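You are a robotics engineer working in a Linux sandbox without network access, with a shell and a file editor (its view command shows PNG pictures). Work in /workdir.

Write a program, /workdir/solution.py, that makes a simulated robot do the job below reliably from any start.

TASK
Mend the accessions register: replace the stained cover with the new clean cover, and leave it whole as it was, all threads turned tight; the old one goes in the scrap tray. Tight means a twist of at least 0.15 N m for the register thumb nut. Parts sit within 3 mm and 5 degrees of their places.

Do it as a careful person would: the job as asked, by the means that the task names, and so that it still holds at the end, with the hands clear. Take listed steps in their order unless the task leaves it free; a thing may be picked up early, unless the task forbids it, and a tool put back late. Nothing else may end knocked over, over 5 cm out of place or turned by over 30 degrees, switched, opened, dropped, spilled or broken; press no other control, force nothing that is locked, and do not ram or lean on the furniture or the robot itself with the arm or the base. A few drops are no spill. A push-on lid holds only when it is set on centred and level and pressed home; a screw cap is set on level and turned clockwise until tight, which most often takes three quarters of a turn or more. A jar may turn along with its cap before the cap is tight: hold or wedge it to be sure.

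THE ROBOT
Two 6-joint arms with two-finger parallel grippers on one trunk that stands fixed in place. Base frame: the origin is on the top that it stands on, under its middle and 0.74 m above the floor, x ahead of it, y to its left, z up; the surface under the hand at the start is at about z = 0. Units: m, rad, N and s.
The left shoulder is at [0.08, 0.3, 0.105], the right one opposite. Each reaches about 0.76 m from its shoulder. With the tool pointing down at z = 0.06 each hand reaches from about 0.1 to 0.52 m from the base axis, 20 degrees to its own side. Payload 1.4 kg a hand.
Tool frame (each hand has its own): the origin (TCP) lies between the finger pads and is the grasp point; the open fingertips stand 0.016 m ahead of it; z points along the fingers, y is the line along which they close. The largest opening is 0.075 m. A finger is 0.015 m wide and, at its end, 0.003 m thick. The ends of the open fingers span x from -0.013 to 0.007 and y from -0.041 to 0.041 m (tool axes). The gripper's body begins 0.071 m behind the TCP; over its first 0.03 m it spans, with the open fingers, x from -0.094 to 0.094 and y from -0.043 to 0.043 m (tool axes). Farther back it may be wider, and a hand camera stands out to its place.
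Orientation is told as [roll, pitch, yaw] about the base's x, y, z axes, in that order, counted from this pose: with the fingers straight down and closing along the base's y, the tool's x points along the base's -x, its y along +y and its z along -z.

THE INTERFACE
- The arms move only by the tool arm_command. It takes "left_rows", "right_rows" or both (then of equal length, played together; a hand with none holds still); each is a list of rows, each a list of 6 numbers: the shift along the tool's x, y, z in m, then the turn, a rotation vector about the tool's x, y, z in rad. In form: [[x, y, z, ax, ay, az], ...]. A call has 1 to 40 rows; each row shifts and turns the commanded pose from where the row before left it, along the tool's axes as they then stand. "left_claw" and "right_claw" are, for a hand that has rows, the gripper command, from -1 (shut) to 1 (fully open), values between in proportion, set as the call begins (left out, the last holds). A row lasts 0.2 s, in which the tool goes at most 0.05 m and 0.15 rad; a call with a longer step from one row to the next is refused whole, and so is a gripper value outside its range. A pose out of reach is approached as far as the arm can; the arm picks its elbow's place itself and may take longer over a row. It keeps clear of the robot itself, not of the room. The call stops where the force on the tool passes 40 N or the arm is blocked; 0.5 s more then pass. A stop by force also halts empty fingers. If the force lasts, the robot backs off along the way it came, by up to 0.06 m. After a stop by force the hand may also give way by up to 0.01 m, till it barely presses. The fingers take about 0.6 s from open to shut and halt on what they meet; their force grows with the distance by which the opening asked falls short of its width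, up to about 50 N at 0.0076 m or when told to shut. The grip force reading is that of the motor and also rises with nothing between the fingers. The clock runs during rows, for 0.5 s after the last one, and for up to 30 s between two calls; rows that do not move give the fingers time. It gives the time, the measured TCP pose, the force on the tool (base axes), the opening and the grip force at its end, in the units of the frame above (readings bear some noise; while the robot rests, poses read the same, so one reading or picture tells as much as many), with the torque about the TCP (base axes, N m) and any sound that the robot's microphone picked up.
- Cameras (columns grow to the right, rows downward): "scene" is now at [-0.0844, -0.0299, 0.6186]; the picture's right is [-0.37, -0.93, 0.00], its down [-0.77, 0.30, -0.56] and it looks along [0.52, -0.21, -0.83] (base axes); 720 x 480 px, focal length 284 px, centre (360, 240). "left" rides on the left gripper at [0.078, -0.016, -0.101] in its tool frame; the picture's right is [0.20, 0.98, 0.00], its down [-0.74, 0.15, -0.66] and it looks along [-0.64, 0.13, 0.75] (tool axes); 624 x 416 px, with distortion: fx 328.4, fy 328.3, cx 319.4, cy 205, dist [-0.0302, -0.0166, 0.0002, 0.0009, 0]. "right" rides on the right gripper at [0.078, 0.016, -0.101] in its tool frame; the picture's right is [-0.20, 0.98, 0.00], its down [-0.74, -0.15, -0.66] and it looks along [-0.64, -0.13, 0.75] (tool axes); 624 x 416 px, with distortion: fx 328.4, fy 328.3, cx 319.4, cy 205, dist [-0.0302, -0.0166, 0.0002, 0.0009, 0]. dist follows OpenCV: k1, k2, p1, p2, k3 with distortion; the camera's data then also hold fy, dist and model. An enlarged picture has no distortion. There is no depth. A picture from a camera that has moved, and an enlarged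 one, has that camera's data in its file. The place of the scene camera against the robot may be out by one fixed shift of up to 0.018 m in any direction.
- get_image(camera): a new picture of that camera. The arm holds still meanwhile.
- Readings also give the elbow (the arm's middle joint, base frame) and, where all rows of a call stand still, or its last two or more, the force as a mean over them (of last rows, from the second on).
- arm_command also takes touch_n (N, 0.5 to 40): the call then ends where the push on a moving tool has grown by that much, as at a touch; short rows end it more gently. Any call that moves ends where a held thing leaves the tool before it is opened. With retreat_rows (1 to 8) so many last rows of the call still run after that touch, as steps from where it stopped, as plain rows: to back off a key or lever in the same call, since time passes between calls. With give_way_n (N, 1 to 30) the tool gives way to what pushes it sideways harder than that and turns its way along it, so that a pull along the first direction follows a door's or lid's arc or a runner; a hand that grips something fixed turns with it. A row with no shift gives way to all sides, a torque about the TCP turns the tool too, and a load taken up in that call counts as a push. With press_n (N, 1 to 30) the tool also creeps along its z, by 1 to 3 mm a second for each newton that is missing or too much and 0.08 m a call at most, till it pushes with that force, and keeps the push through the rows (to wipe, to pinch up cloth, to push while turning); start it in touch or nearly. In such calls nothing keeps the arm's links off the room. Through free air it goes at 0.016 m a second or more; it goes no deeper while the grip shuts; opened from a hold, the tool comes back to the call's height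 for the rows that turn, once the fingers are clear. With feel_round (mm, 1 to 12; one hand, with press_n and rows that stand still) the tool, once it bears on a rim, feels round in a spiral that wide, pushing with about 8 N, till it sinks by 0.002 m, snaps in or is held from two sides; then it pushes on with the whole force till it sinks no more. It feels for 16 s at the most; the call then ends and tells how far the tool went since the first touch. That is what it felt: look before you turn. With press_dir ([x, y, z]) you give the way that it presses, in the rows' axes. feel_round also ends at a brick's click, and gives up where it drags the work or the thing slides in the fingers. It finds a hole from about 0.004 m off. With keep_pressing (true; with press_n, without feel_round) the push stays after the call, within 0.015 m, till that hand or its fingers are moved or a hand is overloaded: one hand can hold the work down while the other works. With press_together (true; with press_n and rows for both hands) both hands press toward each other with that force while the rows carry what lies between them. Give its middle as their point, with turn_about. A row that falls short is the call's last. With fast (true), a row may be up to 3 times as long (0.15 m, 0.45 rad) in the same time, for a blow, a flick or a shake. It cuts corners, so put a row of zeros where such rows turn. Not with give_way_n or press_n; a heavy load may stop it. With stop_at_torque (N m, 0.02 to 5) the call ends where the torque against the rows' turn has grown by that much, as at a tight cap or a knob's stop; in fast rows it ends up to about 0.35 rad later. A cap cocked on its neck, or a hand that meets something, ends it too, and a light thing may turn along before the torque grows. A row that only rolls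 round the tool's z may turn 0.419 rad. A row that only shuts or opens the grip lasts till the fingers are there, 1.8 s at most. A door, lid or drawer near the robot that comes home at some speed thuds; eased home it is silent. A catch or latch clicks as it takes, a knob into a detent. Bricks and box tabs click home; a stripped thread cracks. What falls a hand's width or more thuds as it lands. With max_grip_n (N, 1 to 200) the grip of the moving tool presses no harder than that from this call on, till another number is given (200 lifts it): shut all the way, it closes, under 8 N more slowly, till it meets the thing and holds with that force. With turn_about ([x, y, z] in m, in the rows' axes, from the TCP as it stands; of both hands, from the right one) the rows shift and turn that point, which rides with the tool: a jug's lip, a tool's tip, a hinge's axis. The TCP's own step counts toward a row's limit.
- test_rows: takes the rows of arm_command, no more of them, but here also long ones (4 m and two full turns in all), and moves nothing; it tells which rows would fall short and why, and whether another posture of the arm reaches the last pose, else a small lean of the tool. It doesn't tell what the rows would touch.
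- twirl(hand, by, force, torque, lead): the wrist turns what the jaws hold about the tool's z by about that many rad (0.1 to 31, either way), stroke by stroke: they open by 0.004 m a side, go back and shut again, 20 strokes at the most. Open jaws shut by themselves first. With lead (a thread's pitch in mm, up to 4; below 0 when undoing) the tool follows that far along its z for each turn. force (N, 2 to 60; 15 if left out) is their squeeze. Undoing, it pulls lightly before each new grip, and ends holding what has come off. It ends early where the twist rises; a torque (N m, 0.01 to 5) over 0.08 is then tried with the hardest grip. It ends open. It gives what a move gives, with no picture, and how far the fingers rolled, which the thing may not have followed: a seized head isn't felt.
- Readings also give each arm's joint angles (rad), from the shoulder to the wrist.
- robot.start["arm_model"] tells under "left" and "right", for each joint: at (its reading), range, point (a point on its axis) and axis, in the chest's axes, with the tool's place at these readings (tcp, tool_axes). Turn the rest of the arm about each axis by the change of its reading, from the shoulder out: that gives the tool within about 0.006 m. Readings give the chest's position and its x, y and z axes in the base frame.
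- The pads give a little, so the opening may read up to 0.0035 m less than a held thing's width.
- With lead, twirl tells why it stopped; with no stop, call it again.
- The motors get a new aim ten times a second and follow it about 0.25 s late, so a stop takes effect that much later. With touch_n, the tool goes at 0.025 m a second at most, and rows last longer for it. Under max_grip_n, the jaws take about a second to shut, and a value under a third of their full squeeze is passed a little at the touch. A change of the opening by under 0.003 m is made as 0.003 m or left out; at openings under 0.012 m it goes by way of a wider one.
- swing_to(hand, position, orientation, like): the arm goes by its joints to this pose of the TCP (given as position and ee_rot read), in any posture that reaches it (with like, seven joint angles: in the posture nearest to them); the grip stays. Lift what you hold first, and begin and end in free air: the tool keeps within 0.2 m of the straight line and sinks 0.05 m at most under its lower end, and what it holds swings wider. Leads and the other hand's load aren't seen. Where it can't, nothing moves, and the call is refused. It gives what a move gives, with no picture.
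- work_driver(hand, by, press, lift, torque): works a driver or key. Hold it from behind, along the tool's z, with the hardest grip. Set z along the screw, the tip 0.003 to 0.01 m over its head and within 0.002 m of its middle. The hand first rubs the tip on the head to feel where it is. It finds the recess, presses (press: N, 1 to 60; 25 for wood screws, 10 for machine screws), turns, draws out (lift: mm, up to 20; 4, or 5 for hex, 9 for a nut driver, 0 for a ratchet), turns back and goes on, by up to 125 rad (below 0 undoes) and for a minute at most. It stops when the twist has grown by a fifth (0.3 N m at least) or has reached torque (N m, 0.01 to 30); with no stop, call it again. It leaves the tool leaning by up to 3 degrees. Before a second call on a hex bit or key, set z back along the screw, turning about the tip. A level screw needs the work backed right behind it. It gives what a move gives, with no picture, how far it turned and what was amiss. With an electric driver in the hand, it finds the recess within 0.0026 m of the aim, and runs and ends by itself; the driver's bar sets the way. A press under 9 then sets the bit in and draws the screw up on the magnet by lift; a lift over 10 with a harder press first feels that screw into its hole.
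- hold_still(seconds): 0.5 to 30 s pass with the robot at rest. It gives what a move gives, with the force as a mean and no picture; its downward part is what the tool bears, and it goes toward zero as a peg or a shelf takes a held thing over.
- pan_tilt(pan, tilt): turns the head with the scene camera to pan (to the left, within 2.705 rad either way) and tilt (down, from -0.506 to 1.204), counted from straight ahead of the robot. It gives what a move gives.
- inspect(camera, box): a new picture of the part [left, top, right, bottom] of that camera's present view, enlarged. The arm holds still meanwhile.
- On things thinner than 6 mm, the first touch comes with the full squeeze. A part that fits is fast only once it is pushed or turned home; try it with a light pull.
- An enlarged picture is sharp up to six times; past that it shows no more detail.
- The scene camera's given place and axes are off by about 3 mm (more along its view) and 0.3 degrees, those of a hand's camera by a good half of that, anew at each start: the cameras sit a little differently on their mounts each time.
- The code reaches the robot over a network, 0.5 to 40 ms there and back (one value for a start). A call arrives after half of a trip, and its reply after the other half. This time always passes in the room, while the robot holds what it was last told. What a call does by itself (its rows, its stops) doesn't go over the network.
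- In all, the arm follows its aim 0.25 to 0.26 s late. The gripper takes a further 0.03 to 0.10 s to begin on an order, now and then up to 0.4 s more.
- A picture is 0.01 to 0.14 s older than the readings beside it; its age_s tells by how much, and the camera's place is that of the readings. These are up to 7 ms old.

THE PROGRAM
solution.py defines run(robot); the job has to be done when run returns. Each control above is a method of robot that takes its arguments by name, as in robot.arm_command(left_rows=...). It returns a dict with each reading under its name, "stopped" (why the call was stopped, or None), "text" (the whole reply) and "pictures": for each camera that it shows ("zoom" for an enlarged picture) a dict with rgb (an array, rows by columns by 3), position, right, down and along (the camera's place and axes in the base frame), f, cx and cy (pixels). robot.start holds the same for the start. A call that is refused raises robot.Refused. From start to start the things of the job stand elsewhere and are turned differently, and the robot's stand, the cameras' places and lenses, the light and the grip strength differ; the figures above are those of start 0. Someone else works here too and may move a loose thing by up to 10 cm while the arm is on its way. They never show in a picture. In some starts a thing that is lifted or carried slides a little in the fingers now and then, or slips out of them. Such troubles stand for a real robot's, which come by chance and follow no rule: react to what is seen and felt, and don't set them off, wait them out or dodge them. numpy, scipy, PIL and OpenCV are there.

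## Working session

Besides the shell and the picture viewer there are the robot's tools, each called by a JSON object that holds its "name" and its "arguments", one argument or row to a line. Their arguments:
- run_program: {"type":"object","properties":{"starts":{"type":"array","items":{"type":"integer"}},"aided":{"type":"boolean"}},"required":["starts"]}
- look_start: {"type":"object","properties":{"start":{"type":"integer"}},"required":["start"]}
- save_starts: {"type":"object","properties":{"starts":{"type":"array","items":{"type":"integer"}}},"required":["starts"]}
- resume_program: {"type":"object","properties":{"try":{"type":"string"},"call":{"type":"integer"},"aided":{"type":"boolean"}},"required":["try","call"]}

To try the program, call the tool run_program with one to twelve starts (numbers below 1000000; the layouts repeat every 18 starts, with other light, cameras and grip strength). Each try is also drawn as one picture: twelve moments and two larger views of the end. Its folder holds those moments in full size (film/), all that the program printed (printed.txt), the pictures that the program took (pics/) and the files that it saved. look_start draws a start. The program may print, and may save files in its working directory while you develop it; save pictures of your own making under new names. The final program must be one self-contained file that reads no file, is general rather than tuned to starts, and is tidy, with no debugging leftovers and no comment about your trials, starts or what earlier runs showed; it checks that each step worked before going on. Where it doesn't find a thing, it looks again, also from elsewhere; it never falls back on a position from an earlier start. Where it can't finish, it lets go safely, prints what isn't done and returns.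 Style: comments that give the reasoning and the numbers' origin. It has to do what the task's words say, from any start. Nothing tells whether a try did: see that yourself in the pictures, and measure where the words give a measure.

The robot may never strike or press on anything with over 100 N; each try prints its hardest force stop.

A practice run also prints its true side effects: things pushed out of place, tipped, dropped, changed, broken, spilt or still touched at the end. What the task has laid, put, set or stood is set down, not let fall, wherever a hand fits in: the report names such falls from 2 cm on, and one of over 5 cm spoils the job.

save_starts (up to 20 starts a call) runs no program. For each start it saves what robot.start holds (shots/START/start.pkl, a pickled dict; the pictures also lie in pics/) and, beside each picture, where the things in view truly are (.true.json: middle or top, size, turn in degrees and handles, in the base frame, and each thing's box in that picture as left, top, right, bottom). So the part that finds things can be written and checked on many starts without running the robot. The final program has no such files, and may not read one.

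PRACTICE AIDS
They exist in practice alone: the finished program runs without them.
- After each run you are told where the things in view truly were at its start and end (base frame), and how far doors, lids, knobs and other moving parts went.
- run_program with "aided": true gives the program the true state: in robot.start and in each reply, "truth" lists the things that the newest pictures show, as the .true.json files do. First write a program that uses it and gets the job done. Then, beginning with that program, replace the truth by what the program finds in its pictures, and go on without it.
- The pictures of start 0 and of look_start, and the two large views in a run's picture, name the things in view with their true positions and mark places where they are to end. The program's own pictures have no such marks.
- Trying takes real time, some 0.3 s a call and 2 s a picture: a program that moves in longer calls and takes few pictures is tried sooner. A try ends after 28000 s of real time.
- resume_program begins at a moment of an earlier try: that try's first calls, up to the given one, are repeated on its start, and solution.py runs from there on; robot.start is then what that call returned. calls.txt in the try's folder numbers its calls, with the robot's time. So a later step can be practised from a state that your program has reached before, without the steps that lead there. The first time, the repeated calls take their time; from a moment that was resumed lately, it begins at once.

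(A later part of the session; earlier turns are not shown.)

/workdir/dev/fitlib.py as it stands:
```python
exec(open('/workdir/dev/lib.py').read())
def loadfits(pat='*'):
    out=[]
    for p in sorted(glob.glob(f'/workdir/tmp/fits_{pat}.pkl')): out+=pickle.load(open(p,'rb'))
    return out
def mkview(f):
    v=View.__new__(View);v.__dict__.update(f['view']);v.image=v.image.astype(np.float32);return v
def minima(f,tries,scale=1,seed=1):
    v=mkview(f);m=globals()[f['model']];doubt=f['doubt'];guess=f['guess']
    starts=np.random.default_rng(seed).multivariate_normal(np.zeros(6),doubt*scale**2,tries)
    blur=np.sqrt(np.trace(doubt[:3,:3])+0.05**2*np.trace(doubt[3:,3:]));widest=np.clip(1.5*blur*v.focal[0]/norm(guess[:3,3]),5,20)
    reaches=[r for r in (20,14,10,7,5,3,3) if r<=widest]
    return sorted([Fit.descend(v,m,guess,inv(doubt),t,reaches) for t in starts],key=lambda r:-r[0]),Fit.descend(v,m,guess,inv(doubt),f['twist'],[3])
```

```bash
cd /workdir && cat src/p5_bench.py
```

```text
# ------------------------------------------------------------------- looking round and moving

REST = np.array([0, -0.55, 1.45, 1.45, np.pi / 2, 0])    # folded up within 0.22 m of its base
COVER_SIZE = HALF_LENGTH, HALF_WIDTH
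RIM = np.array([(x, y, 0) for x in np.linspace(-1, 1, 5) for y in np.linspace(-1, 1, 4) if max(abs(x), abs(y)) == 1])
COVER_RIM = RIM * (*COVER_SIZE, 0)
POSTS = np.array([(BAR_X, -HOLE_Y, BAR_TOP), (BAR_X, HOLE_Y, BAR_TOP)])     # in a cover's frame
POLE = np.array([(0, 0, 0.02), (-0.02, 0, 0.1), (-0.04, 0, 0.18)])          # the head's, as balls
LIKENESS = 0.44          # a thing that is half hidden scores 0.5; nothing else in view scores over 0.42
ARM_GAP = 0.014          # the robot stops by itself when the arms' balls come this near
SPACE = 0.03             # kept round a moving arm, which strays by up to 0.015 m from its path


class Bench:
    """The robot at its table: what is known of the things, and how to get about among them."""

    def __init__(self, robot):
        self.robot = robot
        self.arms = [Arm(robot, side) for side in ('left', 'right')]
        self.arms[0].other, self.arms[1].other = self.arms[::-1]
        self.room = Room()
        self.register = Thing('register', register_edges, COVER_SIZE)
        self.old = Thing('stained cover', cover_edges, COVER_SIZE)
        self.new = Thing('clean cover', cover_edges, COVER_SIZE)
        self.tray = Thing('scrap tray', None, TRAY_HALF)
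        self.nuts = [Thing('thumb nut', nut_edges, (NUT_RADIUS, NUT_RADIUS)) for _ in POSTS]
        self.top = self.old                   # the cover that is on the posts, if any
        self.turns_out = [0.0, 0.0]           # how far each nut is from its seat; None when it is off
        self.head = View(robot.start['pictures']['scene'])
        self.eye_error = None                 # how much higher the scene camera is than it says

    # ---- the scene camera

    def scene(self, around=None, span=0.36):
        """A picture from the head, or an enlarged one of that span about a point."""
        if around is None:
            view = self.head = View(self.robot.get_image(camera='scene')['pictures']['scene'])
        else:
            point = place(inv(self.head.pose), around)
            box = self.head.box(point, int(span * self.head.focal[0] / point[2]))
            view = View(self.robot.inspect(camera='scene', box=box)['pictures']['zoom'])
        view.pose[2, 3] += self.eye_error or 0
        for arm in self.arms:
            centres, radii = arm.body()
            view.hide_balls(centres[0], radii + 0.006)
            if arm.load:
                view.hide(place(inv(view.pose) @ arm.load_pose, arm.load.corners(0.005)))
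        return view

    def fit_in_scene(self, edges, guess, tilt_doubt):
        """A list of the pose that an enlarged picture confirms, or an empty one."""
        view = self.scene(guess[:3, 3])
        axes = np.kron(np.eye(2), view.pose[:3, :3])
        doubt = np.diag(np.array([0.008, 0.008, 0.012, tilt_doubt, tilt_doubt, 0.06]) ** 2)
        fit = Fit(view, edges, inv(view.pose) @ guess, axes.T @ doubt @ axes, tries=16)
        return [view.pose @ fit.pose] if fit.convincing else []

    def spot_register(self):
        overhead = Overhead(self.head, PAGES_TOP + 0.004)
        guess, score = overhead.find_cover(self.top is self.old) if self.top else overhead.find_pages()
        if not self.top and np.cos(heading(guess) - heading(self.register.pose)) < 0:
            guess = guess @ level(0 * UP, np.pi)
        found = score > LIKENESS and self.fit_in_scene(self.register.edges, raised(guess, PAGES_TOP), 0.005)
        if not found:
            return not self.top and self.spot_cover_on_pages()
        if self.eye_error is None:
            # The register's size in the picture tells its distance, and so the camera's true height.
            self.eye_error = PAGES_TOP - found[0][2, 3]
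            self.head.pose[2, 3] += self.eye_error
        self.register.lies(level((*found[0][:2, 3], PAGES_TOP), heading(found[0])), 0.005)
        return True

    def spot_cover_on_pages(self):
        """A loose cover may hide the register. If it lies flat and square on it, it is on the posts."""
        for cover in (self.new, self.old):
            if self.spot_cover(cover) and cover.pose[2, 3] > 0.008 and self.register.distance(cover.pose[:3, 3]) < 0.06:
                if (abs(gap(self.register.pose, cover.pose)) < [0.008, 0.008, 0.004, 0.03, 0.03, 0.05]).all():
                    self.bind(cover)
                return True
        return False

    def spot_cover(self, cover):
        """Find a loose cover: flat on the table, else higher and tilted, as it may lie after a slip."""
        for height, tilt in ((0, 0.03), (PAGES_TOP, 0.03), (0.015, 0.15), (0.035, 0.15)):
            guess, score = Overhead(self.head, height + 0.005).find_cover(cover is self.old)
            found = score > LIKENESS and self.fit_in_scene(cover_edges, raised(guess, height), tilt)
            if found and found[0][2, 3] < 0.003 and tilt_of(found[0]) < 0.04:
                cover.lies(level((*found[0][:2, 3], 0), heading(found[0])), 0.005)
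            elif found:
                cover.lies(found[0], 0.005, tilt=0.03)
            if found:
                return True
        return False

    def spot_tray(self):
        """In full view it scores over 0.8, and other things up to 0.52. A poor view can only show that it has moved."""
        found, score = Overhead(self.head, TRAY_RIM * 0.6).find_tray()
        moved = self.tray.pose is not None and 0.015 < norm(found[:2, 3] - self.tray.pose[:2, 3]) < 0.13
        if score > (0.4 if moved else 0.65):
            self.tray.lies(found, 0.004)
        return score > 0.65

    def along_sight(self, points, height):
        """Where the scene camera's lines of sight through these points cross a height."""
        eye = self.head.pose[:3, 3]
        return eye + (points - eye) * (height - eye[2]) / (points[..., 2:] - eye[2])

    def spot_nut(self, post):
        """Check on a nut. If it is gone from its place, take the nearest one that isn't the other."""
        middle = 0.7 * NUT_HEIGHT
        feet = [nut.pose[:3, 3] if turns is None else place(self.register.pose, POSTS[index])
                for index, (nut, turns) in enumerate(zip(self.nuts, self.turns_out))]
        own, other = self.along_sight(np.array([feet[post], feet[1 - post]]) + middle * UP, middle)
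        overhead = Overhead(self.head, middle)
        if not overhead.seen[cells(own)]:
            return False
        if self.turns_out[post] is not None and (norm(overhead.find_nuts(0.35) - own[:2], axis=1) < 0.016).any():
            return True
        found = np.insert(overhead.find_nuts(0.5), 2, middle, axis=1)
        found = found[(norm(found - other, axis=1) > 0.016) & (self.room.tall[cells(found)] == 0)]
        distances = norm(found - own, axis=1)
        if not (distances < 0.25).any():
            return False
        self.turns_out[post] = None
        self.nuts[post].lies(level(self.resting_place(found[distances.argmin()], middle), 0), 0.005)
        return True

    def resting_place(self, sighted, middle):
        """The foot of a nut that shows at that point: on the highest surface in the line of sight."""
        register = self.register.pose
        surfaces = [(raised(register @ pose(post * [1, 1, 0]), POST_TOP - POST_CONE - PAGES_TOP), 0.006, 0.006)
                    for post in POSTS]
        for cover in (self.old, self.new):
            frame = register if cover is self.top else cover.pose
            surfaces += [(frame @ pose((BAR_X, 0, BAR_TOP)), BAR_HALF, HALF_WIDTH), (raised(frame, BOARD), *COVER_SIZE)]
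        surfaces += [(register, *COVER_SIZE), (raised(self.tray.pose, TRAY_FLOOR), *TRAY_HALF), (pose(), 9, 9)]
        for frame, *size in sorted(surfaces, key=lambda surface: -surface[0][2, 3]):
            foot = self.along_sight(sighted, frame[2, 3] + middle) - middle * UP
            if outside(place(inv(frame), foot), *size) < 0:
                return foot

    def spot(self, thing):
        if thing in self.nuts:
            return self.spot_nut(self.nuts.index(thing))
        if thing is self.top:
            thing.lies(self.register.pose, 0.005)
            return True
        return {self.register: self.spot_register, self.tray: self.spot_tray}.get(thing, lambda: self.spot_cover(thing))()

    def survey(self, things):
        """Find these things; for what is hidden, turn the head and the folded arms to either side."""
        pan, tilt = self.robot.start['head pan, tilt']
        for side in (0, 1, -1):
            for arm in self.arms:
                self.rest(arm, 0.6 * side)
            self.robot.pan_tilt(pan=pan + 0.3 * side, tilt=tilt)
            self.scene()
            # Covers and nuts are sought in relation to the register, so they wait for it.
            if self.register in things and not self.spot(self.register):
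                continue
            things = [thing for thing in things if thing is not self.register and not self.spot(thing)]
            if not things:
                return
        # A nut may be under a cover that has slipped. It is sought again when it is needed.
        if things[0] not in self.nuts:
            raise Trouble(f'the {things[0].name} cannot be found')

    def bind(self, cover):
        """Note which cover is on the posts, or None."""
        self.top, self.register.edges = cover, register_edges if cover else page_edges

    # ---- routes

    def clearance(self, arm, angles, loads=None):
        """For each posture, how much room the arm has, and its load at those poses."""
        centres, radii = arm.body(angles)
        others, other_radii = arm.other.body()
        fixed, fixed_radii = np.vstack([others[0], POLE]), np.r_[other_radii + ARM_GAP, [0.05] * len(POLE)]

        def between(points, balls, ball_radii):
            distances = cdist(points.reshape(-1, 3), balls) - ball_radii
            return distances.min(1).reshape(points.shape[:2])

        room = (np.minimum(self.room.clearance(centres), between(centres, fixed, fixed_radii)) - radii).min(1)
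        room = np.minimum(room, arm.own_room(angles) + 0.005)
        if loads is not None:
            own_base = arm.base + np.outer((0.03, 0.09), UP)
            rim = (RIM * (*arm.load.half_size, 0)) @ loads[:, :3, :3].swapaxes(1, 2) + loads[:, None, :3, 3]
            free = np.minimum(between(rim, fixed, fixed_radii), between(rim, own_base, 0.055))
            room = np.minimum(room, np.minimum(free, self.room.clearance(rim)).min(1))
        return room

    @staticmethod
    def routes(arm, start, end):
        """Ways between two postures: the plain one first, then bent ones, or with the roll early or late."""
        travel = abs(end - start) / [0.09, 0.08, 0.09, 0.12, 0.12, 0.14]      # rad in a row
        share = eased(int(1.5 * travel.max()) + 4)[:, None]
        bump = np.sin(np.pi * share) ** 0.6
        middle = (start + end) / 2
        tool = arm.tool_at(middle)[0]
        outward = spin(bearing(tool[:3, 3] - arm.base) * UP)[0:3, 0]
        for out, up in ((0, 0), (0, 0.04), (-0.06, 0.02), (0.05, 0), (-0.12, 0.04)):
            via, reached = arm.solve_leaning([pose(out * outward + up * UP) @ tool], 0.6)
            if out == up == 0:
                via, reached = middle, True
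            for timing in (share, 1 - (1 - share) ** 2, share ** 2) if reached else ():
                path = start + share * (end - start) + bump * (via - middle)
                path[:, WRIST_ROLL] = (start + timing * (end - start))[:, WRIST_ROLL]
                yield path

    @staticmethod
    def roomiest(options):
        """Of pairs of a path and the room along it, the first that is nowhere tighter than it must be."""
        best, most = None, -np.inf
        for path, room in options:
            if room.min() > min(SPACE, room[0] - 0.004, room[-1] - 0.004):
                return path
            if room.min() > most:
                best, most = path, room.min()
        if most < -0.015:
            raise Trouble('the way is blocked')
        return best

    def swing(self, arm, end):
        """Take an empty hand to a posture, above the low things and clear of the tall ones."""
        def options():
            for path in self.routes(arm, arm.angles, end):
                above = arm.tool_at(path)[:, 2, 3] - FINGERTIP - POST_TOP
                yield path, np.minimum(self.clearance(arm, path), above)

        if not arm.follow(self.roomiest(options())):
            raise Trouble(f'the {arm.side} arm was stopped on its way')

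    def travel(self, arm, goal):
        angles, reached = arm.solve_leaning([goal], 0.7)
        if not reached[0]:
            raise Trouble(f'the {arm.side} hand cannot reach')
        self.swing(arm, angles[0])

    def rise(self, arm):
        """Straight up, till the fingertips are well over the nuts."""
        missing = POST_TOP + FINGERTIP + 0.025 - arm.tool[2, 3]
        if missing < 0.005:
            return
        try:
            arm.line(raised(arm.tool, missing), step=0.015, lean=0.5)
        except Trouble:
            # At full reach or at a joint's stop there is no straight way, but the shoulder can always lift.
            turn = (np.arange(6) == SHOULDER) * missing / norm((arm.tool[:3, 3] - arm.base)[:2])
            arm.follow(arm.angles - eased(6)[:, None] * turn)

    def rest(self, arm, turn=0.0):
        goal = REST + [turn * np.sign(arm.chain.axes[0, 2]), 0, 0, 0, 0, 0]
        if abs(arm.angles - goal).max() > 0.1:
            self.rise(arm)
            self.swing(arm, goal)

    # ---- taking hold

    def view_of(self, arm, thing, frame):
        """A picture from the hand. A nut is small, so it takes an enlarged one."""
        view = arm.picture(frame[:3, 3] + NUT_HEIGHT * UP if thing in self.nuts else None)
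        if arm.load and arm.load is not thing:
            view.hide(place(arm.held, arm.load.corners(0.001)))
        return view

    def look(self, arm, thing, tries=1):
        """Measure a thing; if it isn't just where it was, seek it 0.01 m or so round about."""
        view = self.view_of(arm, thing, thing.pose)
        if not arm.measure(thing, view, tries):
            thing.lies(thing.pose, 0.007, tilt=thing.doubt[3])
            if not arm.measure(thing, view, 30):
                raise Trouble(f'the {thing.name} is not where it was')

    def approach(self, arm, thing, grip, opening):
        """Bring the open hand to a grip that is given in the thing's frame, measuring on the way."""
        self.rise(arm)
        arm.jaws(opening)
        self.travel(arm, raised(thing.pose @ grip, max(0.05, 0.085 - (thing.pose @ grip)[2, 3])))
        self.look(arm, thing, tries=20)
        arm.line(raised(thing.pose @ grip, 0.018), lean=0.4)
        self.look(arm, thing, tries=3)
        arm.settle(thing.pose @ grip)
        if norm(gap(arm.tool, thing.pose @ grip)[:3]) > 0.008:
            raise Trouble(f'the {arm.side} hand cannot get down to the {thing.name}')

    def take(self, arm, thing, width, force):
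        """Shut the jaws on a thing, and note how it sits in them while its height is still known."""
        arm.jaws(0, force)
        # The pads give by up to 0.0035 m.
        if not width - 0.0045 < arm.width < width + 0.003:
            raise Trouble(f'the jaws missed the {thing.name}')
        thing.lies(thing.pose, 0.002, tilt=0 if thing in self.nuts else 0.01)
        self.look(arm, thing, tries=8)
        arm.load, arm.held = thing, inv(arm.camera()) @ thing.pose

    def check_load(self, arm):
        """Make sure that the load is still there, and measure it anew: it may have slid."""
        thing, down = arm.load, arm.camera()[2, :3]
        view = self.view_of(arm, thing, arm.load_pose)
        doubts = [np.diag(np.repeat([0.003 if thing in self.nuts else 0.006, 0.05], 3) ** 2)]
        if thing in self.nuts:
            # A nut's size tells its distance only roughly, so it is first taken to have slid straight down.
            doubts.insert(0, block_diag(0.003 ** 2 * np.outer(down, down) + 0.0002 ** 2 * np.eye(3), 1e-5 * np.eye(3)))
        for doubt in doubts:
            fit = Fit(view, thing.edges, arm.held, doubt, tries=10)
            if fit.convincing and arm.width > 0.018:
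                arm.held = fit.pose
                return
        raise Trouble(f'the {thing.name} has slipped')

    def carrying_height(self, load, poses):
        """Only just clear of what is beneath, so that a load that slips comes to no harm.

        The arm sways by 5 mm, and a cover's free end by twice as much.
        """
        posts = (place(self.register.pose, POSTS)[:, :2] - poses[:, None, :2, 3]) @ poses[:, :2, :2]
        rims = (RIM * (*load.half_size, 0)) @ poses[:, :3, :3].swapaxes(1, 2) + poses[:, None, :3, 3]
        beside = np.minimum(self.register.distance(rims), self.tray.distance(rims)).min(1)
        beneath = np.maximum(np.interp(outside(posts, *load.half_size).min(1), (0.035, 0.09), (POST_TOP, NUT_HEIGHT)),
                             np.interp(beside, (0.02, 0.06), (TRAY_RIM, NUT_HEIGHT)))
        return beneath + (0.014 if load in self.nuts else 0.023)

    def lift(self, arm):
        height = self.carrying_height(arm.load, arm.load_pose[None])[0]
        arm.line(raised(arm.tool, height - arm.load_pose[2, 3]), step=0.005, lean=0.3)

    def carry(self, arm, goal):
        """Carry the load, level and low, to above a pose."""
        lean = 0.3 if arm.load in self.nuts else 0.08

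        def above(poses):
            heights = self.carrying_height(arm.load, poses)
            return np.array([level((*frame[:2, 3], z), heading(frame)) for frame, z in zip(poses, heights)])

        def options():
            for path in self.routes(arm, arm.angles, end[0]):
                poses = above(arm.tool_at(path) @ inv(arm.grip))
                path, reached = arm.solve_leaning(poses @ arm.grip, lean)
                if reached.mean() > 0.9 and reached[-1]:
                    yield path[reached], self.clearance(arm, path[reached], poses[reached])

        end, reached = arm.solve_leaning(above(goal[None]) @ arm.grip, lean)
        if not reached[0]:
            raise Trouble(f'the {arm.side} hand cannot reach')
        through = arm.follow(self.roomiest(options()))
        self.check_load(arm)
        if not through:
            raise Trouble(f'the {arm.load.name} was stopped on its way')

    def put_down(self, arm, goal, opening):
        """Lower the load to a pose, and 3 mm on so that it surely rests; let go only if it lies flat there."""
        arm.line(raised(goal, 0.004) @ arm.grip, step=0.01, touching=True)
        arm.line(raised(goal, -0.003) @ arm.grip, step=0.004, touching=True)
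        self.check_load(arm)
        # At full reach the arm's errors alone seem to lift a cover's corner by up to 0.01 m.
        thing = arm.load
        rise = place(arm.load_pose, RIM * (*thing.half_size, 0))[:, 2].max() - goal[2, 3]
        if rise > (0.008 if thing in self.nuts else 0.014):
            raise Trouble(f'something is under the {thing.name}')
        self.let_go(arm, opening)
        thing.lies(level((*thing.pose[:2, 3], goal[2, 3]), heading(thing.pose)), 0.003)

    def let_go(self, arm, opening):
        thing, arm.load = arm.load, None
        thing.lies(arm.load_pose, 0.002, tilt=0.02)
        arm.jaws(opening)
        self.rise(arm)
```

```bash
cd /workdir && sed -n 1,330p src/p6_job.py
```

```text
# ------------------------------------------------------------------------------------- the job

ATTEMPTS = 6             # at each step
OPENING = 0.052          # about a nut or the bar: 12 mm of play to either side
TIGHT = 0.38             # N m as read: up to 0.12 of it is the wrist's friction; the pads slip near 0.55
SEAT_STIFFNESS = 0.26    # N m more for each rad that a nut is turned past its seat
PEEP = 0.04              # a cover held this far along the pages lets the camera see a post behind it
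BETWEEN_HOLES = np.array([BAR_X, 0, 0])
# The tool about a nut: tips just over the knurl's foot, nut in the pads' middle.
NUT_GRIP = pointing_down((NUT_HUB + 0.001 + FINGERTIP) * UP, 0) @ pose((0.002, 0, 0))
# A post's cone catches a hole from 1.2 mm off, so tries 1.7 mm apart leave no gaps.
SEARCH = np.vstack([np.zeros((1, 3)), ring(0 * UP, 0.0017, 6)[[0, 3, 1, 4, 2, 5]], np.zeros((1, 3)),
                    ring(0 * UP, 0.0032, 12)])


def bar_grips():
    """Ways to take a cover across its bar, tips 2 mm over the board, each with a cost.

    Tilting the hand along the bar, or taking it off its middle, lengthens the reach.
    """
    for yaw, tilt, along in itertools.product((np.pi / 2, -np.pi / 2), (0, 0.15, -0.15, 0.3, -0.3, 0.45, -0.45),
                                              (0, 0.018, -0.018, 0.032, -0.032)):
        if tilt * along * yaw >= 0:
            tips = pointing_down((BAR_X, along, BOARD + 0.002), yaw) @ pose(rotation=spin((0, tilt, 0)))
            yield tips @ pose((0.002, 0, -FINGERTIP)), abs(tilt) + 15 * abs(along)


class Job(Bench):

    def __init__(self, robot):
        super().__init__(robot)
        self.worker = self.holder = None      # the arm that turns the nuts, and the other one
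        self.holding = False
        self.missed = []                      # tool poses at which taking a cover has failed

    def find_things(self):
        self.survey([self.register, self.old, self.new, self.tray])
        self.room.add(Overhead(self.head, 0), [self.register, self.new, self.tray])
        # The nuts go to the arm that is nearer to the bar, or that the bar faces.
        bar = place(self.register.pose, POSTS.mean(0))
        self.worker = min(self.arms, key=lambda arm: norm(bar - arm.base) + self.register.pose[1, 0] * arm.base[1])
        self.holder = self.worker.other

    def posts_near_first(self):
        return np.argsort(norm(place(self.register.pose, POSTS) - self.worker.base, axis=1))

    # ---- holding the register

    def hold_pose(self):
        """Shut fingertips on the cover's free end, leaning just enough to leave the other hand its room."""
        arm, register = self.holder, self.register.pose
        sweep, radii = self.worker.body(np.vstack([self.arc(post, np.linspace(0, 1, 9)) for post in (0, 1)]))
        sweep, radii = sweep.reshape(-1, 3), np.tile(radii, len(sweep)) + ARM_GAP
        turns = np.arange(12) * np.pi / 6
        goals, costs = [], []
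        for y, lean, toward, yaw in itertools.product((0, 0.055, -0.055), (0.2, 0.4, 0.6, 0.8), turns, turns):
            axes = spin(lean * spin(toward * UP)[0]) @ spin(yaw * UP) @ FINGERS_DOWN
            goals.append(pose((0.085, y, BOARD), axes) @ pose((0.002, 0, -FINGERTIP)))
            costs.append(0.03 * lean + 0.1 * abs(y))
        goals, costs = np.array(goals), np.array(costs)
        angles, reached = arm.solve(register @ goals, margin=0.2)
        reached &= arm.solve(raised(register, 0.03) @ goals)[1]
        if not reached.any():
            raise Trouble('the second hand cannot reach the register')
        goals, costs, angles = goals[reached], costs[reached], angles[reached]
        centres, own = arm.body(angles)
        apart = (cdist(centres.reshape(-1, 3), sweep) - radii).min(1).reshape(len(goals), -1) - own
        above = centres[:, -10:-4, 2] - own[-10:-4] - POST_TOP + SPACE        # wrist, body and camera
        room = np.min([apart.min(1), above.min(1), self.clearance(arm, angles)], axis=0)
        return goals[np.argmax(np.minimum(room, SPACE) - costs - 0.002 * abs(angles[:, WRIST_ROLL]))]

    def hold(self):
        """Press the register down with 12 N. It is so light that the turning hand would drag it."""
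        arm, register = self.holder, self.register
        if self.holding and arm.reading('wrist_force')[2] > 7:
            return
        self.release()
        self.rest(self.worker)
        grip = self.hold_pose()
        arm.jaws(FULL_OPENING)
        spot = place(register.pose, (0.06, 0, 0.09))
        self.travel(arm, pointing_down(spot, bearing(spot - arm.base)))
        register.lies(register.pose, 0.005)
        self.look(arm, register, tries=20)
        arm.jaws(0, 20)
        self.travel(arm, raised(register.pose @ grip, 0.04))
        arm.settle(raised(register.pose @ grip, 0.012), within=0.003)
        self.holding = True
        arm.line(raised(register.pose @ grip, -0.005), step=0.005, touching=True)
        # Each joint's spring is wound by the torque that the push needs.
        wind = arm.chain.jacobian(arm.angles, place(arm.read_pose, FINGERTIP * UP)).T @ (-12 * UP) / STIFFNESS
        goal = arm.angles + wind + np.clip(wind, -FRICTION, FRICTION)
        arm.send(arm.aim + eased(4)[:, None] * (goal - arm.aim))

    def release(self):
        if self.holding:
            arm, self.holding = self.holder, False
            arm.send(arm.aim + eased(4)[:, None] * (arm.angles - arm.aim))
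            self.rise(arm)

    # ---- turning nuts

    def nut_foot(self, post):
        """The middle of a nut's underside on its post."""
        turns = THREAD_TURNS if self.turns_out[post] is None else self.turns_out[post]
        return place(self.register.pose, POSTS[post] + PITCH * np.clip(turns, 0, THREAD_TURNS) * UP)

    def arc_poses(self, post, shares):
        """Grips about a nut, from the wrist's clockwise end (share 0) to its other end (share 1)."""
        arm, foot = self.worker, self.nut_foot(post)
        grip = arm.grip if arm.load else NUT_GRIP
        yaws = bearing(foot - arm.base) + np.linspace(-2.2, 2.2, 111)
        angles, reached = arm.solve_leaning([level(foot, yaw) @ grip for yaw in yaws], 0.3)
        yaws = yaws[reached & (abs(angles[:, WRIST_ROLL]) < arm.chain.high[WRIST_ROLL] - 0.07)]
        if len(yaws) < 60 or np.diff(yaws).max() > 0.05:
            raise Trouble('a thumb nut is out of reach')
        return np.array([level(foot, yaw) @ grip for yaw in yaws[0] + np.asarray(shares) * np.ptp(yaws)])

    def arc(self, post, shares, lift=0.0):
        poses = self.arc_poses(post, shares)
        poses[:, 2, 3] += lift
        angles, reached = self.worker.solve_leaning(poses, 0.4)
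        return angles[reached]

    def share_now(self, post):
        ends = tool_yaw(self.arc_poses(post, (0, 0.5, 1)))
        return 0.5 + wrap(tool_yaw(self.worker.tool) - ends[1]) / ((ends[2] - ends[0]) % (2 * np.pi))

    def viewing_grip(self, post):
        """The grip, in the register's frame, at which the hand is upright and its camera faces the cover."""
        shares = np.linspace(0.2, 0.8, 13)
        poses = self.arc_poses(post, shares)
        upright = self.worker.solve(raised(poses, 0.012), margin=0.08)[1]
        grips = inv(self.register.pose) @ poses
        facing = grips[:, :2, 0] @ POSTS[post, :2] / norm(POSTS[post, :2])
        return grips[np.argmax(3 * upright + facing - 2 * abs(shares - 0.5))]

    def reach_nut(self, post):
        self.hold()
        self.register.lies(self.register.pose, 0.003)
        self.approach(self.worker, self.register, self.viewing_grip(post), OPENING)

    def swing_round(self, post, share, lift, **options):
        """Take the hand along its arc to that share; a second time if the first is cut short."""
        for _ in range(2):
            start = self.share_now(post)
            steps = eased(int((14 if options.get('fast') else 36) * abs(share - start)) + 2)
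            if self.worker.follow(self.arc(post, start + steps * (share - start), lift(steps)), **options):
                return
        if abs(self.share_now(post) - share) > 0.05:
            raise Trouble('the hand was stopped as it turned')

    def wind_back(self, post, share):
        """Open the jaws and swing them round the nut, 5 mm higher on the way so as not to catch the bar."""
        arm, goal = self.worker, self.arc_poses(post, [share])[0]
        self.swing_round(post, share, lambda steps: np.minimum(0.02 * np.sin(np.pi * steps), 0.005),
                         opening=OPENING, wait=1, fast=True)
        # A free swing ends within 6 mm of its goal.
        if norm(gap(arm.tool, goal)[:3]) > 0.012:
            raise Trouble('a finger has caught on the register')
        # The register creeps a little with each stroke. Not every view shows enough of it.
        arm.measure(self.register, arm.picture())
        arm.settle(self.arc_poses(post, [share])[0], within=0.003)

    def grip_nut(self, force):
        """The pads give a little. Jaws that are too low read the bar's width, which is 3.6 mm more."""
        self.worker.jaws(0, force)
        if not -0.004 < self.worker.width - 2 * NUT_RADIUS < 0.0018:
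            raise Trouble('the jaws missed a thumb nut')

    def stroke(self, post, share, fast=False):
        """Turn the gripped nut till the wrist is at that share of its arc."""
        arm = self.worker
        before = tool_yaw(arm.tool) - bearing(self.nut_foot(post) - arm.base)
        self.swing_round(post, share, lambda steps: 0, touching=True, fast=fast)
        after = tool_yaw(arm.tool) - bearing(self.nut_foot(post) - arm.base)
        self.turns_out[post] += (wrap(after) - wrap(before)) / (2 * np.pi)

    def comes_off(self):
        """Pull the gripped nut up by 12 mm. The register may come along, so the camera tells if it stays behind."""
        arm, register = self.worker, self.register
        start, lying = arm.tool, register.pose
        arm.line(raised(start, 0.012), step=0.004, lean=0.3, touching=True)
        if arm.width < 0.018:
            raise Trouble('a thumb nut has slipped')
        register.lies(lying, 0.002, tilt=0.04)
        seen = arm.measure(register, self.view_of(arm, register, lying), tries=10)
        risen = (inv(register.pose) @ arm.tool - inv(lying) @ start)[2, 3]
        register.lies(lying, 0.002)
        # Unseen, the arm's own yielding must tell: the register's weight holds it back by 5 mm or more.
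        if risen > (0.004 if seen else 0.008):
            return True
        arm.line(start, step=0.004, lean=0.3, touching=True)
        return False

    def unscrew(self, post):
        """Ends with the free nut in the jaws."""
        arm = self.worker
        while self.turns_out[post] < 3 * THREAD_TURNS:
            self.wind_back(post, 0)
            self.grip_nut(30)
            self.stroke(post, 1, fast=True)
            if self.turns_out[post] > THREAD_TURNS and self.comes_off():
                self.turns_out[post] = None
                arm.load, arm.held = self.nuts[post], inv(NUT_GRIP @ arm.mount)
                self.lift(arm)
                # Turned back here, where that is known to clear the other arm.
                height = arm.load_pose[2, 3] - self.nut_foot(post)[2]
                self.swing_round(post, 0.5, lambda steps: height)
                self.check_load(arm)
                return
        raise Trouble('a thumb nut does not come off')

    @property
    def twist(self):
        """How hard the nut resists a clockwise turn."""
        return self.worker.reading('moment')[2]

    def tighten(self, post):
        """Turn the gripped nut on in small steps till it is tight, with a new grip where the arc ends."""
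        step = 0.08
        self.grip_nut(50)
        while self.turns_out[post] > -THREAD_TURNS:
            # The whole arc is about 4 rad.
            if self.share_now(post) < step / 4:
                self.wind_back(post, 1)
                self.grip_nut(50)
                step = 0.08
            self.stroke(post, self.share_now(post) - step / 4)
            if self.twist > TIGHT:
                return
            step = np.clip((TIGHT - self.twist) / SEAT_STIFFNESS, 0.1, 0.8)
        raise Trouble('a thumb nut does not get tight')

    def screw_down(self, post):
        """Run a nut down in quick strokes till it resists or the next one could reach its seat; then tighten it."""
        while self.turns_out[post] > 0.8 and self.twist < 0.2:
            self.wind_back(post, 1)
            self.grip_nut(30)
            self.stroke(post, 0, fast=True)
        self.tighten(post)
        if self.turns_out[post] > THREAD_TURNS / 2:
            self.unscrew(post)
            raise Trouble('a thumb nut was tight before it was down')
        self.turns_out[post] = 0.0

    def leave_nut(self):
        self.worker.jaws(OPENING)
        self.rise(self.worker)

    # ---- moving nuts

    def loose_nuts(self):
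        return [nut for nut, turns in zip(self.nuts, self.turns_out) if turns is None and nut is not self.worker.load]

    def parking_place(self):
        """The nearest bit of table with room for the hand, and by preference one that is seen to be bare."""
        arm, overhead = self.worker, Overhead(self.scene(), 0)
        taken = binary_opening(overhead.seen & ~overhead.wood) | ~self.room.table
        free = np.min([thing.distance(GRID) for thing in (self.register, self.new, self.tray, *self.loose_nuts())]
                      + [CELL * distance_transform_edt(~taken) + 0.01], axis=0)
        radius = norm(GRID - arm.base[:2], axis=2)
        fits = (free > 0.045) & (radius > 0.19) & (radius < 0.4)
        spots = np.insert(GRID[fits][::5], 2, 0, axis=1)
        grips = np.array([level(spot, bearing(spot - arm.base)) for spot in spots]).reshape(-1, 4, 4) @ NUT_GRIP
        angles, reached = arm.solve(grips)
        if not reached.any():
            raise Trouble('there is no room to put a nut down')
        unseen = distance_transform_edt(overhead.seen)[cells(spots)] * CELL < 0.02
        room = np.minimum(self.clearance(arm, angles), 1.5 * SPACE)
        return grips[np.argmin(norm(spots - arm.tool[:3, 3], axis=1) + 0.1 * unseen - 10 * room + ~reached)]

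    def park_nut(self):
        arm, nut = self.worker, self.worker.load
        goal = self.parking_place() @ inv(NUT_GRIP)
        self.carry(arm, goal)
        self.put_down(arm, goal, OPENING)
        self.look(arm, nut, tries=20)

    def pick_nut(self, nut):
        """The hand is turned about the nut only as far as it must be to give the fingers room."""
        arm, foot = self.worker, nut.pose[:3, 3]
        turns = np.linspace(-1.6, 1.6, 9)
        frames = np.array([level(foot, bearing(foot - arm.base) + turn) for turn in turns])
        angles, reached = arm.solve_leaning(frames @ NUT_GRIP, 0.3)
        fingers = foot + frames[:, None, :3, 1] * [[-0.03], [0.03]]
        beside = [thing for thing in (self.register, self.old, self.new, self.tray, *self.loose_nuts())
                  if thing.distance(foot) > 0]
        room = np.min([arm.own_room(angles)] + [thing.distance(fingers).min(1) for thing in beside], axis=0)
        nut.pose = frames[np.argmax(np.minimum(room, 0.015) - 0.001 * abs(turns) - ~reached)]
        nut.doubt, nut.witness = np.maximum(nut.doubt, [0.003, 0.003, 0, 0, 0, 0]), None
        self.approach(arm, nut, NUT_GRIP, OPENING)
        self.take(arm, nut, 2 * NUT_RADIUS, 50)
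        self.lift(arm)

    def clear_nuts_away(self):
        """Put on the table any loose nut that has come to lie on something else."""
        for nut in self.loose_nuts():
            if nut.pose[2, 3] > 0.002:
                self.pick_nut(nut)
                self.park_nut()

    def take_nuts_off(self):
        for post in self.posts_near_first():
            if self.turns_out[post] is not None:
                self.reach_nut(post)
                self.unscrew(post)
                self.park_nut()

    def start_nut(self, post):
        """Set the nut in the jaws on its post and turn it till its thread holds."""
        arm, register = self.worker, self.register
        sunk = self.viewing_grip(post) @ inv(arm.grip)
        on_tip = level((*POSTS[post, :2], POST_TOP - PAGES_TOP), heading(sunk))
        self.carry(arm, register.pose @ on_tip)
        register.lies(register.pose, 0.003)
        for offset in SEARCH:
            self.look(arm, register, tries=20)
            arm.settle(raised(register.pose @ on_tip @ pose(offset), 0.005) @ arm.grip)
            for _ in range(3):
                self.look(arm, register, tries=3)
                if arm.take_aim(register.pose @ on_tip @ pose(offset), 0 * UP):
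                    break
            self.turns_out[post] = THREAD_TURNS
            arm.dip(register.pose @ on_tip, 0 * UP, POST_CONE + 0.003)
            # Once the nut is over the cone, 0.1 rad clockwise makes its thread bite.
            arm.turn_load(-0.3)
            self.look(arm, register, tries=3)
            if not self.comes_off():
                arm.load = None
```

```bash
cd /workdir && sed -n 331,646p src/p6_job.py
```

```text
                self.stroke(post, 0)
                return
            self.turns_out[post] = None
            self.lift(arm)
            self.carry(arm, register.pose @ on_tip)
        raise Trouble('a thumb nut does not go on its post')

    def put_nuts_on(self):
        """The far one first, so that no nut is carried over the other."""
        for post in self.posts_near_first()[::-1]:
            if self.turns_out[post] is None:
                self.hold()
                self.pick_nut(self.nuts[post])
                self.start_nut(post)
            elif self.turns_out[post] != 0:
                self.reach_nut(post)
            else:
                continue
            self.screw_down(post)
            self.leave_nut()

    def tighten_in_turn(self):
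        """Each nut squeezes the pages and so slackens the other: go on till one needs hardly any more."""
        for post in np.tile(self.posts_near_first()[::-1], 2):
            self.reach_nut(post)
            self.turns_out[post] = 0.0
            self.tighten(post)
            self.leave_nut()
            if -self.turns_out[post] * 2 * np.pi * SEAT_STIFFNESS < 0.08:
                break

    # ---- moving covers

    def grip_costs(self, arm, covers):
        """For each cover pose and each grip, the cost of working there; infinite if out of reach."""
        grips, costs = map(np.array, zip(*bar_grips()))
        lifted = covers.copy()
        lifted[:, 2, 3] = np.maximum(self.carrying_height(self.new, covers), covers[:, 2, 3] + 0.015)
        angles, reached = arm.solve((lifted[:, None] @ grips).reshape(-1, 4, 4), margin=0.07)
        result = np.full(len(reached), np.inf)
        which = np.flatnonzero(reached)
        if len(which):
            low, reached = arm.solve(covers[which // len(grips)] @ grips[which % len(grips)], margin=0.07)
            own_room = arm.own_room(low)
            cramped = np.maximum(SPACE - np.minimum(self.clearance(arm, angles[which]), own_room + 0.005), 0)
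            result[which] = np.where(reached & (own_room > 0.004), costs[which % len(grips)] + 25 * cramped, np.inf)
        return result.reshape(len(covers), -1)

    def on_pages(self):
        """Shifted by 0.08 m, a cover is clear of the posts and its middle still 0.02 m within the pages' end."""
        return [self.register.pose @ pose((shift, 0, 0)) for shift in (0.06, 0.08)]

    def table_room(self, cover, poses):
        """How far a cover at these poses is from the other things, the robot's feet and the table's edge."""
        rims = COVER_RIM @ poses[:, :3, :3].swapaxes(1, 2) + poses[:, None, :3, 3]
        rooms = [np.where(self.room.table[cells(rims)], self.room.clearance(rims), -1).min(1)]
        rooms += [thing.distance(rims).min(1) for thing in (self.register, self.tray, self.old, self.new)
                  if thing is not cover and thing is not self.top]
        round_things = [(nut.pose[:3, 3], NUT_RADIUS) for nut in self.loose_nuts()]
        for point, radius in round_things + [(POLE[0], 0.05)] + [(arm.base, 0.085) for arm in self.arms]:
            local = ((point - poses[:, :3, 3])[:, None] @ poses[:, :3, :3])[:, 0]
            rooms.append(outside(local, *COVER_SIZE) - radius)
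        return np.min(rooms, axis=0)

    def stopovers(self, cover):
        """Poses at which a cover can be laid down for a new grip: on bare table, or on the bare pages."""
        steps = np.arange(-0.16, 0.161, 0.04)
        poses = np.array([level((*(cover.pose[:2, 3] + (x, y)), 0), yaw)
                          for x in steps for y in steps for yaw in np.arange(16) * np.pi / 8])
        return np.array([*poses[self.table_room(cover, poses) > 0.025], *self.on_pages()])

    def plan(self, cover, goals):
        """The arm, grip and pose for a cover's next move to one of the goals, and whether it is the last.

        A goal is a row of poses that one grip must reach.
        """
        grips = np.array([grip for grip, _ in bar_grips()])
        shunned = sum(0.5 * (abs(cover.pose @ grips - tool) < 0.02).all((1, 2)) for tool in self.missed)
        here = {arm: self.grip_costs(arm, cover.pose[None])[0] + shunned for arm in self.arms}
        there = {arm: np.array([self.grip_costs(arm, goal).max(0) for goal in goals]) for arm in self.arms}
        arm = min(self.arms, key=lambda arm: (here[arm] + there[arm]).min())
        costs = here[arm] + there[arm]
        goal, grip = np.unravel_index(costs.argmin(), costs.shape)
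        best, least = (arm, grips[grip], goals[goal, 0], True), costs.min()
        # Laying the cover down on the way is worth it only to avoid a very awkward grip.
        if least > 1.5:
            stops = self.stopovers(cover)
            at_stop = {arm: self.grip_costs(arm, stops) for arm in self.arms}
            onward = np.min([(at_stop[arm] + there[arm].min(0)).min(1) for arm in self.arms], axis=0)
            onward += 1 + np.array([norm(gap(cover.pose, stop) * [2, 2, 0, 0, 0, 0.2]) for stop in stops])
            for arm in self.arms:
                costs = here[arm] + at_stop[arm] + onward[:, None]
                stop, grip = np.unravel_index(costs.argmin(), costs.shape)
                if costs.min() < least:
                    best, least = (arm, grips[grip], stops[stop], False), costs.min()
        if least == np.inf:
            raise Trouble(f'the {cover.name} is out of reach')
        return best

    def pick_cover(self, arm, cover, grip):
        self.rest(arm.other)
        # On the register, the pages hide the edges of the board.
        cover.edges = register_edges if cover.pose[2, 3] > 0.015 else cover_edges
        cover.doubt, cover.witness = np.maximum(cover.doubt, [0.005, 0.005, 0, 0, 0, 0.03]), None
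        self.approach(arm, cover, grip, OPENING)
        self.take(arm, cover, 2 * BAR_HALF, 50)
        if cover is self.top:
            self.register.lies(level((*cover.pose[:2, 3], PAGES_TOP), heading(cover.pose)), 0.003)
            cover.pose = self.on_pages()[0]        # where to lay it if it has to be put back
            self.bind(None)
        self.lift(arm)
        cover.edges = cover_edges
        self.check_load(arm)

    def bring(self, cover, goals):
        """Get a cover into a hand that can take it to one of the goals. Returns that arm and goal."""
        self.draw_near(cover)
        for _ in range(3):
            arm, grip, goal, last = self.plan(cover, goals)
            self.missed.append(cover.pose @ grip)
            self.pick_cover(arm, cover, grip)
            self.missed.pop()
            if last:
                return arm, goal
            self.carry(arm, goal)
            self.put_down(arm, goal, OPENING)
            self.rest(arm)
        raise Trouble(f'the {cover.name} cannot be brought to its place')

    def slide_plan(self, cover):
        """The arm, its grip on the board and the shift that bring a cover's bar well within reach, if that helps."""
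        arm = min(self.arms, key=lambda arm: norm(cover.pose[:3, 3] - arm.base))
        as_it_lies = min(self.grip_costs(arm, cover.pose[None]).min() for arm in self.arms)
        if cover.pose[2, 3] > 0.002 or as_it_lies < 0.5:
            return None
        shifts = np.vstack([ring(0 * UP, radius) for radius in np.arange(0.03, 0.19, 0.03)])
        goals, halfway = (np.array([pose(part * shift) @ cover.pose for shift in shifts]) for part in (1, 0.5))
        least = min(self.table_room(cover, cover.pose[None])[0], 0.02)
        free = np.minimum(self.table_room(cover, goals), self.table_room(cover, halfway)) >= least
        costs = np.where(free, self.grip_costs(arm, goals).min(1) + 3 * norm(shifts, axis=1), np.inf)
        # The fingers are to press as near to the cover's middle as they can, with the camera facing it.
        grips = np.array([pointing_down((x, y, BOARD + FINGERTIP), yaw) for x in (0, 0.04, 0.08, -0.04)
                          for y in (0, 0.03, -0.03) for yaw in np.arange(8) * np.pi / 4])
        awkward = 5 * norm(grips[:, :2, 3], axis=1) + 2 * (grips[:, :2, 0] * grips[:, :2, 3]).sum(1)
        for frame in (cover.pose, goals[costs.argmin()]):
            angles, reached = arm.solve(frame @ grips, margin=0.15)
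            awkward += np.where(reached, 25 * np.maximum(SPACE - self.clearance(arm, angles), 0), np.inf)
        if costs.min() < as_it_lies and awkward.min() < np.inf:
            return arm, grips[awkward.argmin()], shifts[costs.argmin()]
        return None

    def draw_near(self, cover):
        """Press the open fingertips on a cover whose bar is too near or too far, and drag it over the table."""
        for _ in range(2):
            move = self.slide_plan(cover)
            if move is None:
                return
            arm, grip, shift = move
            self.rest(arm.other)
            self.approach(arm, cover, raised(grip, 0.004), OPENING)
            # Aimed 8 mm too low, the arm presses with about 5 N; the drag then leaves it 0.02 m behind its aim.
            start, far = arm.tool, shift * (1 + 0.02 / norm(shift))
            steps = np.vstack([np.outer(eased(3), -0.008 * UP), np.outer(eased(20), far) - 0.008 * UP])
            path, reached = arm.solve_leaning([pose(step) @ cover.pose @ grip for step in steps], 0.1)
            arm.follow(path[reached], touching=True)
            cover.lies(pose(gap(start, arm.tool)[:3] * [1, 1, 0]) @ cover.pose, 0.005)
            self.rise(arm)
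            self.look(arm, cover, tries=20)

    def over_posts(self):
        return np.array([[self.register.pose @ pose((PEEP, 0, 0)), self.register.pose]])

    def in_tray(self):
        """Shifted toward its free end, a cover leaves the outer finger room inside the rim."""
        return np.array([[self.tray.pose @ level(TRAY_FLOOR * UP, yaw) @ pose((0.006, 0, 0))] for yaw in (0, np.pi)])

    def draw_near_new_cover(self):
        """Done first, while no nuts lie in its way; and no nut comes off unless the job can be finished."""
        self.draw_near(self.new)
        self.plan(self.new, self.over_posts())

    def old_cover_is_scrapped(self):
        """Flat, and within the tray's outline."""
        rim = place(self.old.pose, COVER_RIM)
        return self.top is not self.old and self.tray.distance(rim).max() < 0.002 and rim[:, 2].max() < 0.016

    def scrap_old_cover(self):
        self.release()
        self.survey([self.register, self.old, self.new, self.tray])
        if self.old_cover_is_scrapped():
            return
        arm, goal = self.bring(self.old, self.in_tray())
        for _ in range(3):
            self.carry(arm, goal)
            # The tray may have been moved meanwhile; its rim shows all round the cover.
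            self.scene()
            self.spot_tray()
            before, goal = goal, min(self.in_tray()[:, 0], key=lambda frame: abs(gap(goal, frame)[5]))
            if norm(gap(before, goal)[:2]) < 0.01:
                break
        self.put_down(arm, goal, 0.04)
        self.survey([self.register, self.old, self.new, self.tray])
        if not self.old_cover_is_scrapped():
            raise Trouble('the stained cover is not in the tray')

    def slide_down(self, arm):
        """Lower a cover whose holes have found the posts, 6 mm at a time: pushed harder, it binds on them."""
        for _ in range(10):
            middle = place(arm.load_pose, BETWEEN_HOLES)
            flat = level(middle, heading(arm.load_pose)) @ pose(-BETWEEN_HOLES)
            if middle[2] < PAGES_TOP + 0.004:
                self.register.lies(raised(flat, PAGES_TOP - middle[2]), 0.003)
                return True
            arm.jiggle(raised(flat, -0.006) @ arm.grip)
        return False

    def fit_new_cover(self):
        if self.top is self.new:
            return
        register = self.register
        arm, _ = self.bring(self.new, self.over_posts())
        for offset in SEARCH:
            self.carry(arm, self.over_posts()[0, 0])
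            register.lies(register.pose, 0.004)
            self.look(arm, register, tries=30)
            on_tips = raised(register.pose, POST_TOP - PAGES_TOP) @ pose(offset)
            arm.settle(raised(on_tips, 0.007) @ arm.grip)
            arm.take_aim(on_tips, BETWEEN_HOLES)
            arm.dip(on_tips, BETWEEN_HOLES, 0.008)
            self.check_load(arm)
            if place(arm.load_pose, BETWEEN_HOLES)[2] < POST_TOP - 0.0035 and self.slide_down(arm):
                self.put_down(arm, register.pose, OPENING)
                self.bind(self.new)
                self.look(arm, register, tries=20)
                return
            self.lift(arm)
        raise Trouble('the clean cover does not go on the posts')

    # ---- ending, and starting afresh

    def check_all(self):
        """With the hands folded away, see that all is where it belongs."""
        self.release()
        self.survey([self.register, self.old, self.tray])
        if not self.old_cover_is_scrapped():
            self.scrap_old_cover()

    def set_down(self, arm):
        """Put a load where it can safely lie; failing that, lower it on the spot till it touches."""
        try:
            self.check_load(arm)
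            self.lift(arm)
            if arm.load in self.nuts:
                self.park_nut()
            else:
                goal = arm.load.pose
                self.carry(arm, goal)
                self.put_down(arm, goal, OPENING)
        except Trouble:
            if arm.load and arm.width > 0.018:
                arm.line(raised(arm.tool, -arm.load_pose[2, 3]), step=0.004, lean=0.3, touching=True, touch_n=8)
            if arm.load:
                self.let_go(arm, OPENING)

    def free_hands(self):
        for arm in self.arms:
            if arm.load in self.nuts and self.turns_out[self.nuts.index(arm.load)] is not None:
                arm.load = None               # it may be on its thread
            if arm.load:
                self.set_down(arm)
            elif not (self.holding and arm is self.holder):
                if arm.width < OPENING - 0.005:
                    arm.jaws(OPENING)
                self.rise(arm)
        self.release()

    def start_afresh(self):
        """After a trouble: empty the hands and find everything anew."""
        self.free_hands()
        if self.worker:
            self.survey([self.register, self.old, self.new, self.tray, *self.nuts])
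            self.clear_nuts_away()

    def attempt(self, step):
        """Every step can be taken up again from wherever a trouble has left it."""
        for retry in range(ATTEMPTS):
            try:
                if retry:
                    self.start_afresh()
                step()
                return True
            except (Trouble, self.robot.Refused) as trouble:
                print(f'Trouble: {trouble}')
        return False


def run(robot):
    job = Job(robot)
    steps = [('finding the parts', job.find_things),
             ('getting the clean cover within reach', job.draw_near_new_cover),
             ('taking the thumb nuts off', job.take_nuts_off),
             ('laying the stained cover in the scrap tray', job.scrap_old_cover),
             ('fitting the clean cover', job.fit_new_cover),
             ('screwing the thumb nuts on', job.put_nuts_on),
             ('tightening them in turn', job.tighten_in_turn),
             ('the last check', job.check_all)]
    while steps and job.attempt(steps[0][1]):
        steps.pop(0)
    if not steps:
        print('The register is mended and the stained cover is in the scrap tray.')
        return
    try:
        job.free_hands()
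    except (Trouble, robot.Refused) as trouble:
        print(f'Trouble: {trouble}')
    print('Not done: ' + '; '.join(name for name, _ in steps) + '.')
```

```bash
cd /workdir && cat dev/ed.py && cat dev/mk.sh && cat dev/plan.py | head -80 && cat dev/square.py
```

```text
def sub(f,a,b):
    s=open('/workdir/'+f).read();assert s.count(a)==1,(f,a,s.count(a));open('/workdir/'+f,'w').write(s.replace(a,b))
def cut(f,a,b,new):
    s=open('/workdir/'+f).read();i=s.index(a);j=s.index(b,i) if b else len(s);open('/workdir/'+f,'w').write(s[:i]+new+s[j:])
P1,P2,P3,P4,P5,P6=['src/'+x+'.py' for x in 'p1_head p2_fit p3_scene p4_arm p5_bench p6_job'.split()]
cd /workdir; cat src/p*.py dev/rec.py dev/$1 > solution.py
exec(open('/workdir/dev/lib.py').read())
def setup(s):
    global Overhead
    rb=R();rb.start=shot(s);j=Job(rb);tr=shot_truth(s)
    j.register.lies(tpose(tr,'stained cover')[0],.001);j.old.lies(j.register.pose,.001);j.new.lies(tpose(tr,'clean cover')[0],.001);j.tray.lies(tpose(tr,'scrap tray')[0],.001)
    lf=[t for t in tr if t['name']=='register leaflet'][0];L=level(lf['centre'],np.radians(lf['yaw']))
    ov=R();ov.seen=np.ones(GRID.shape[:2],bool);ov.wood=ov.seen;loc=(GRID-L[:2,3])@L[:2,:2];ov.white=(loc[...,1]>-.096)&(abs(loc[...,0])<.21+.3*(loc[...,1]+.096))
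    for a in j.arms: a.angles=REST.copy()
    j.survey=lambda t:None;j.scene=lambda:None;_O=Overhead;Overhead=lambda *a:ov;j.find_things()
    for p in j.posts_near_first():
        a=j.worker;a.angles=j.arc(p,[.5],.02)[0];a.load=j.nuts[p];j.turns_out[p]=None;j.nuts[p].lies(j.parking_place()@inv(NUT_GRIP),.001);a.load=None
    a.angles=REST.copy();Overhead=_O
    return j
def moves(j,cover,goals):
    out=''
    for k in range(2):
        m=j.slide_plan(cover)
        if m: cover.pose=pose(m[2])@cover.pose;out+=f" slide {m[2][:2].round(2)} at {m[1][:2,3]}"
    for k in range(3):
        try: m=j.plan(cover,goals)
        except Trouble as e: return out+f' FAIL {e}'
        arm,grip,goal,last=m;arm.angles=arm.solve([level((*cover.pose[:2,3],j.carrying_height(cover,cover.pose[None])[0]),heading(cover.pose))@grip])[0][0]
        arm.mount=np.eye(4);arm.held=inv(grip);arm.load=cover;arm.follow=lambda p:setattr(arm,'p',p) or True;j.check_load=lambda a:None
        try: j.carry(arm,goal);c=j.clearance(arm,arm.p,arm.tool_at(arm.p)@inv(grip));c=f'{c.min()*1e3:.0f}'+' o%.0f'%(arm.own_room(arm.p).min()*1e3)
        except Trouble as e: c='FAIL '+str(e)
        r=lambda P:norm(((P@grip)[:3,3]-arm.base)[:2])
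        out+=f' [{arm.side[0]} t{tilt_of(grip):.2f} y{grip[1,3]*1e3:.0f} r{r(cover.pose):.2f}>{r(goal):.2f} c{c}'+('' if last else f' via {goal[:3,3].round(2)} {np.degrees(heading(goal)):.0f}')+']';cover.pose=goal;arm.angles=REST.copy();arm.load=None
        if last: return out
    return out+' FAIL many'
if __name__=='__main__':
  for s in range(18):
    j=setup(s);print(s,moves(j,j.old,j.in_tray()),'|',moves(j,j.new,j.over_posts()),flush=True)
exec(open('/workdir/dev/fitlib.py').read())
def square(run):
    L=loadlog(run);log={e['n']:e for e in L['log']};F=[f for f in loadfits(run) if f['ok'] and f['model']=='register_edges' and 'reach_nut' in f['by']]
    last=max(e['n'] for e in L['log']);out=[]
    for name,S in (('start',[f for f in F if f['n']<F[0]['n']+3]),('end',[f for f in F if f['n']>last-50])):
        d=[[],[]]
        for f in S:
            v=mkview(f)
            for p in (0,1):
                g=f['pose']@pose(POSTS[p]);A=f['pose'][:3,:3];D=block_diag(A@np.diag([.001,.001,.0002])**2@A.T,1e-8*np.eye(3))
                fit=Fit(v,nut_edges,g,D,tries=10)
                if fit.matched>50: d[p].append((inv(g)@fit.pose)[:2,3]*1e3)
        if not(d[0] and d[1]): out.append(f'{name} {d}');continue
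        a,b=np.median(d[0],0),np.median(d[1],0);yaw=-(b[0]-a[0])/84.6;mid=(a+b)/2+(0,91*yaw)
        out.append(f'{name} post0 {a.round(2)} post1 {b.round(2)} n{len(d[0])},{len(d[1])} yaw {np.degrees(yaw):.2f} mid {mid.round(2)}')
    print(run,' | '.join(out))
for r in sys.argv[1:]: square(r)
```

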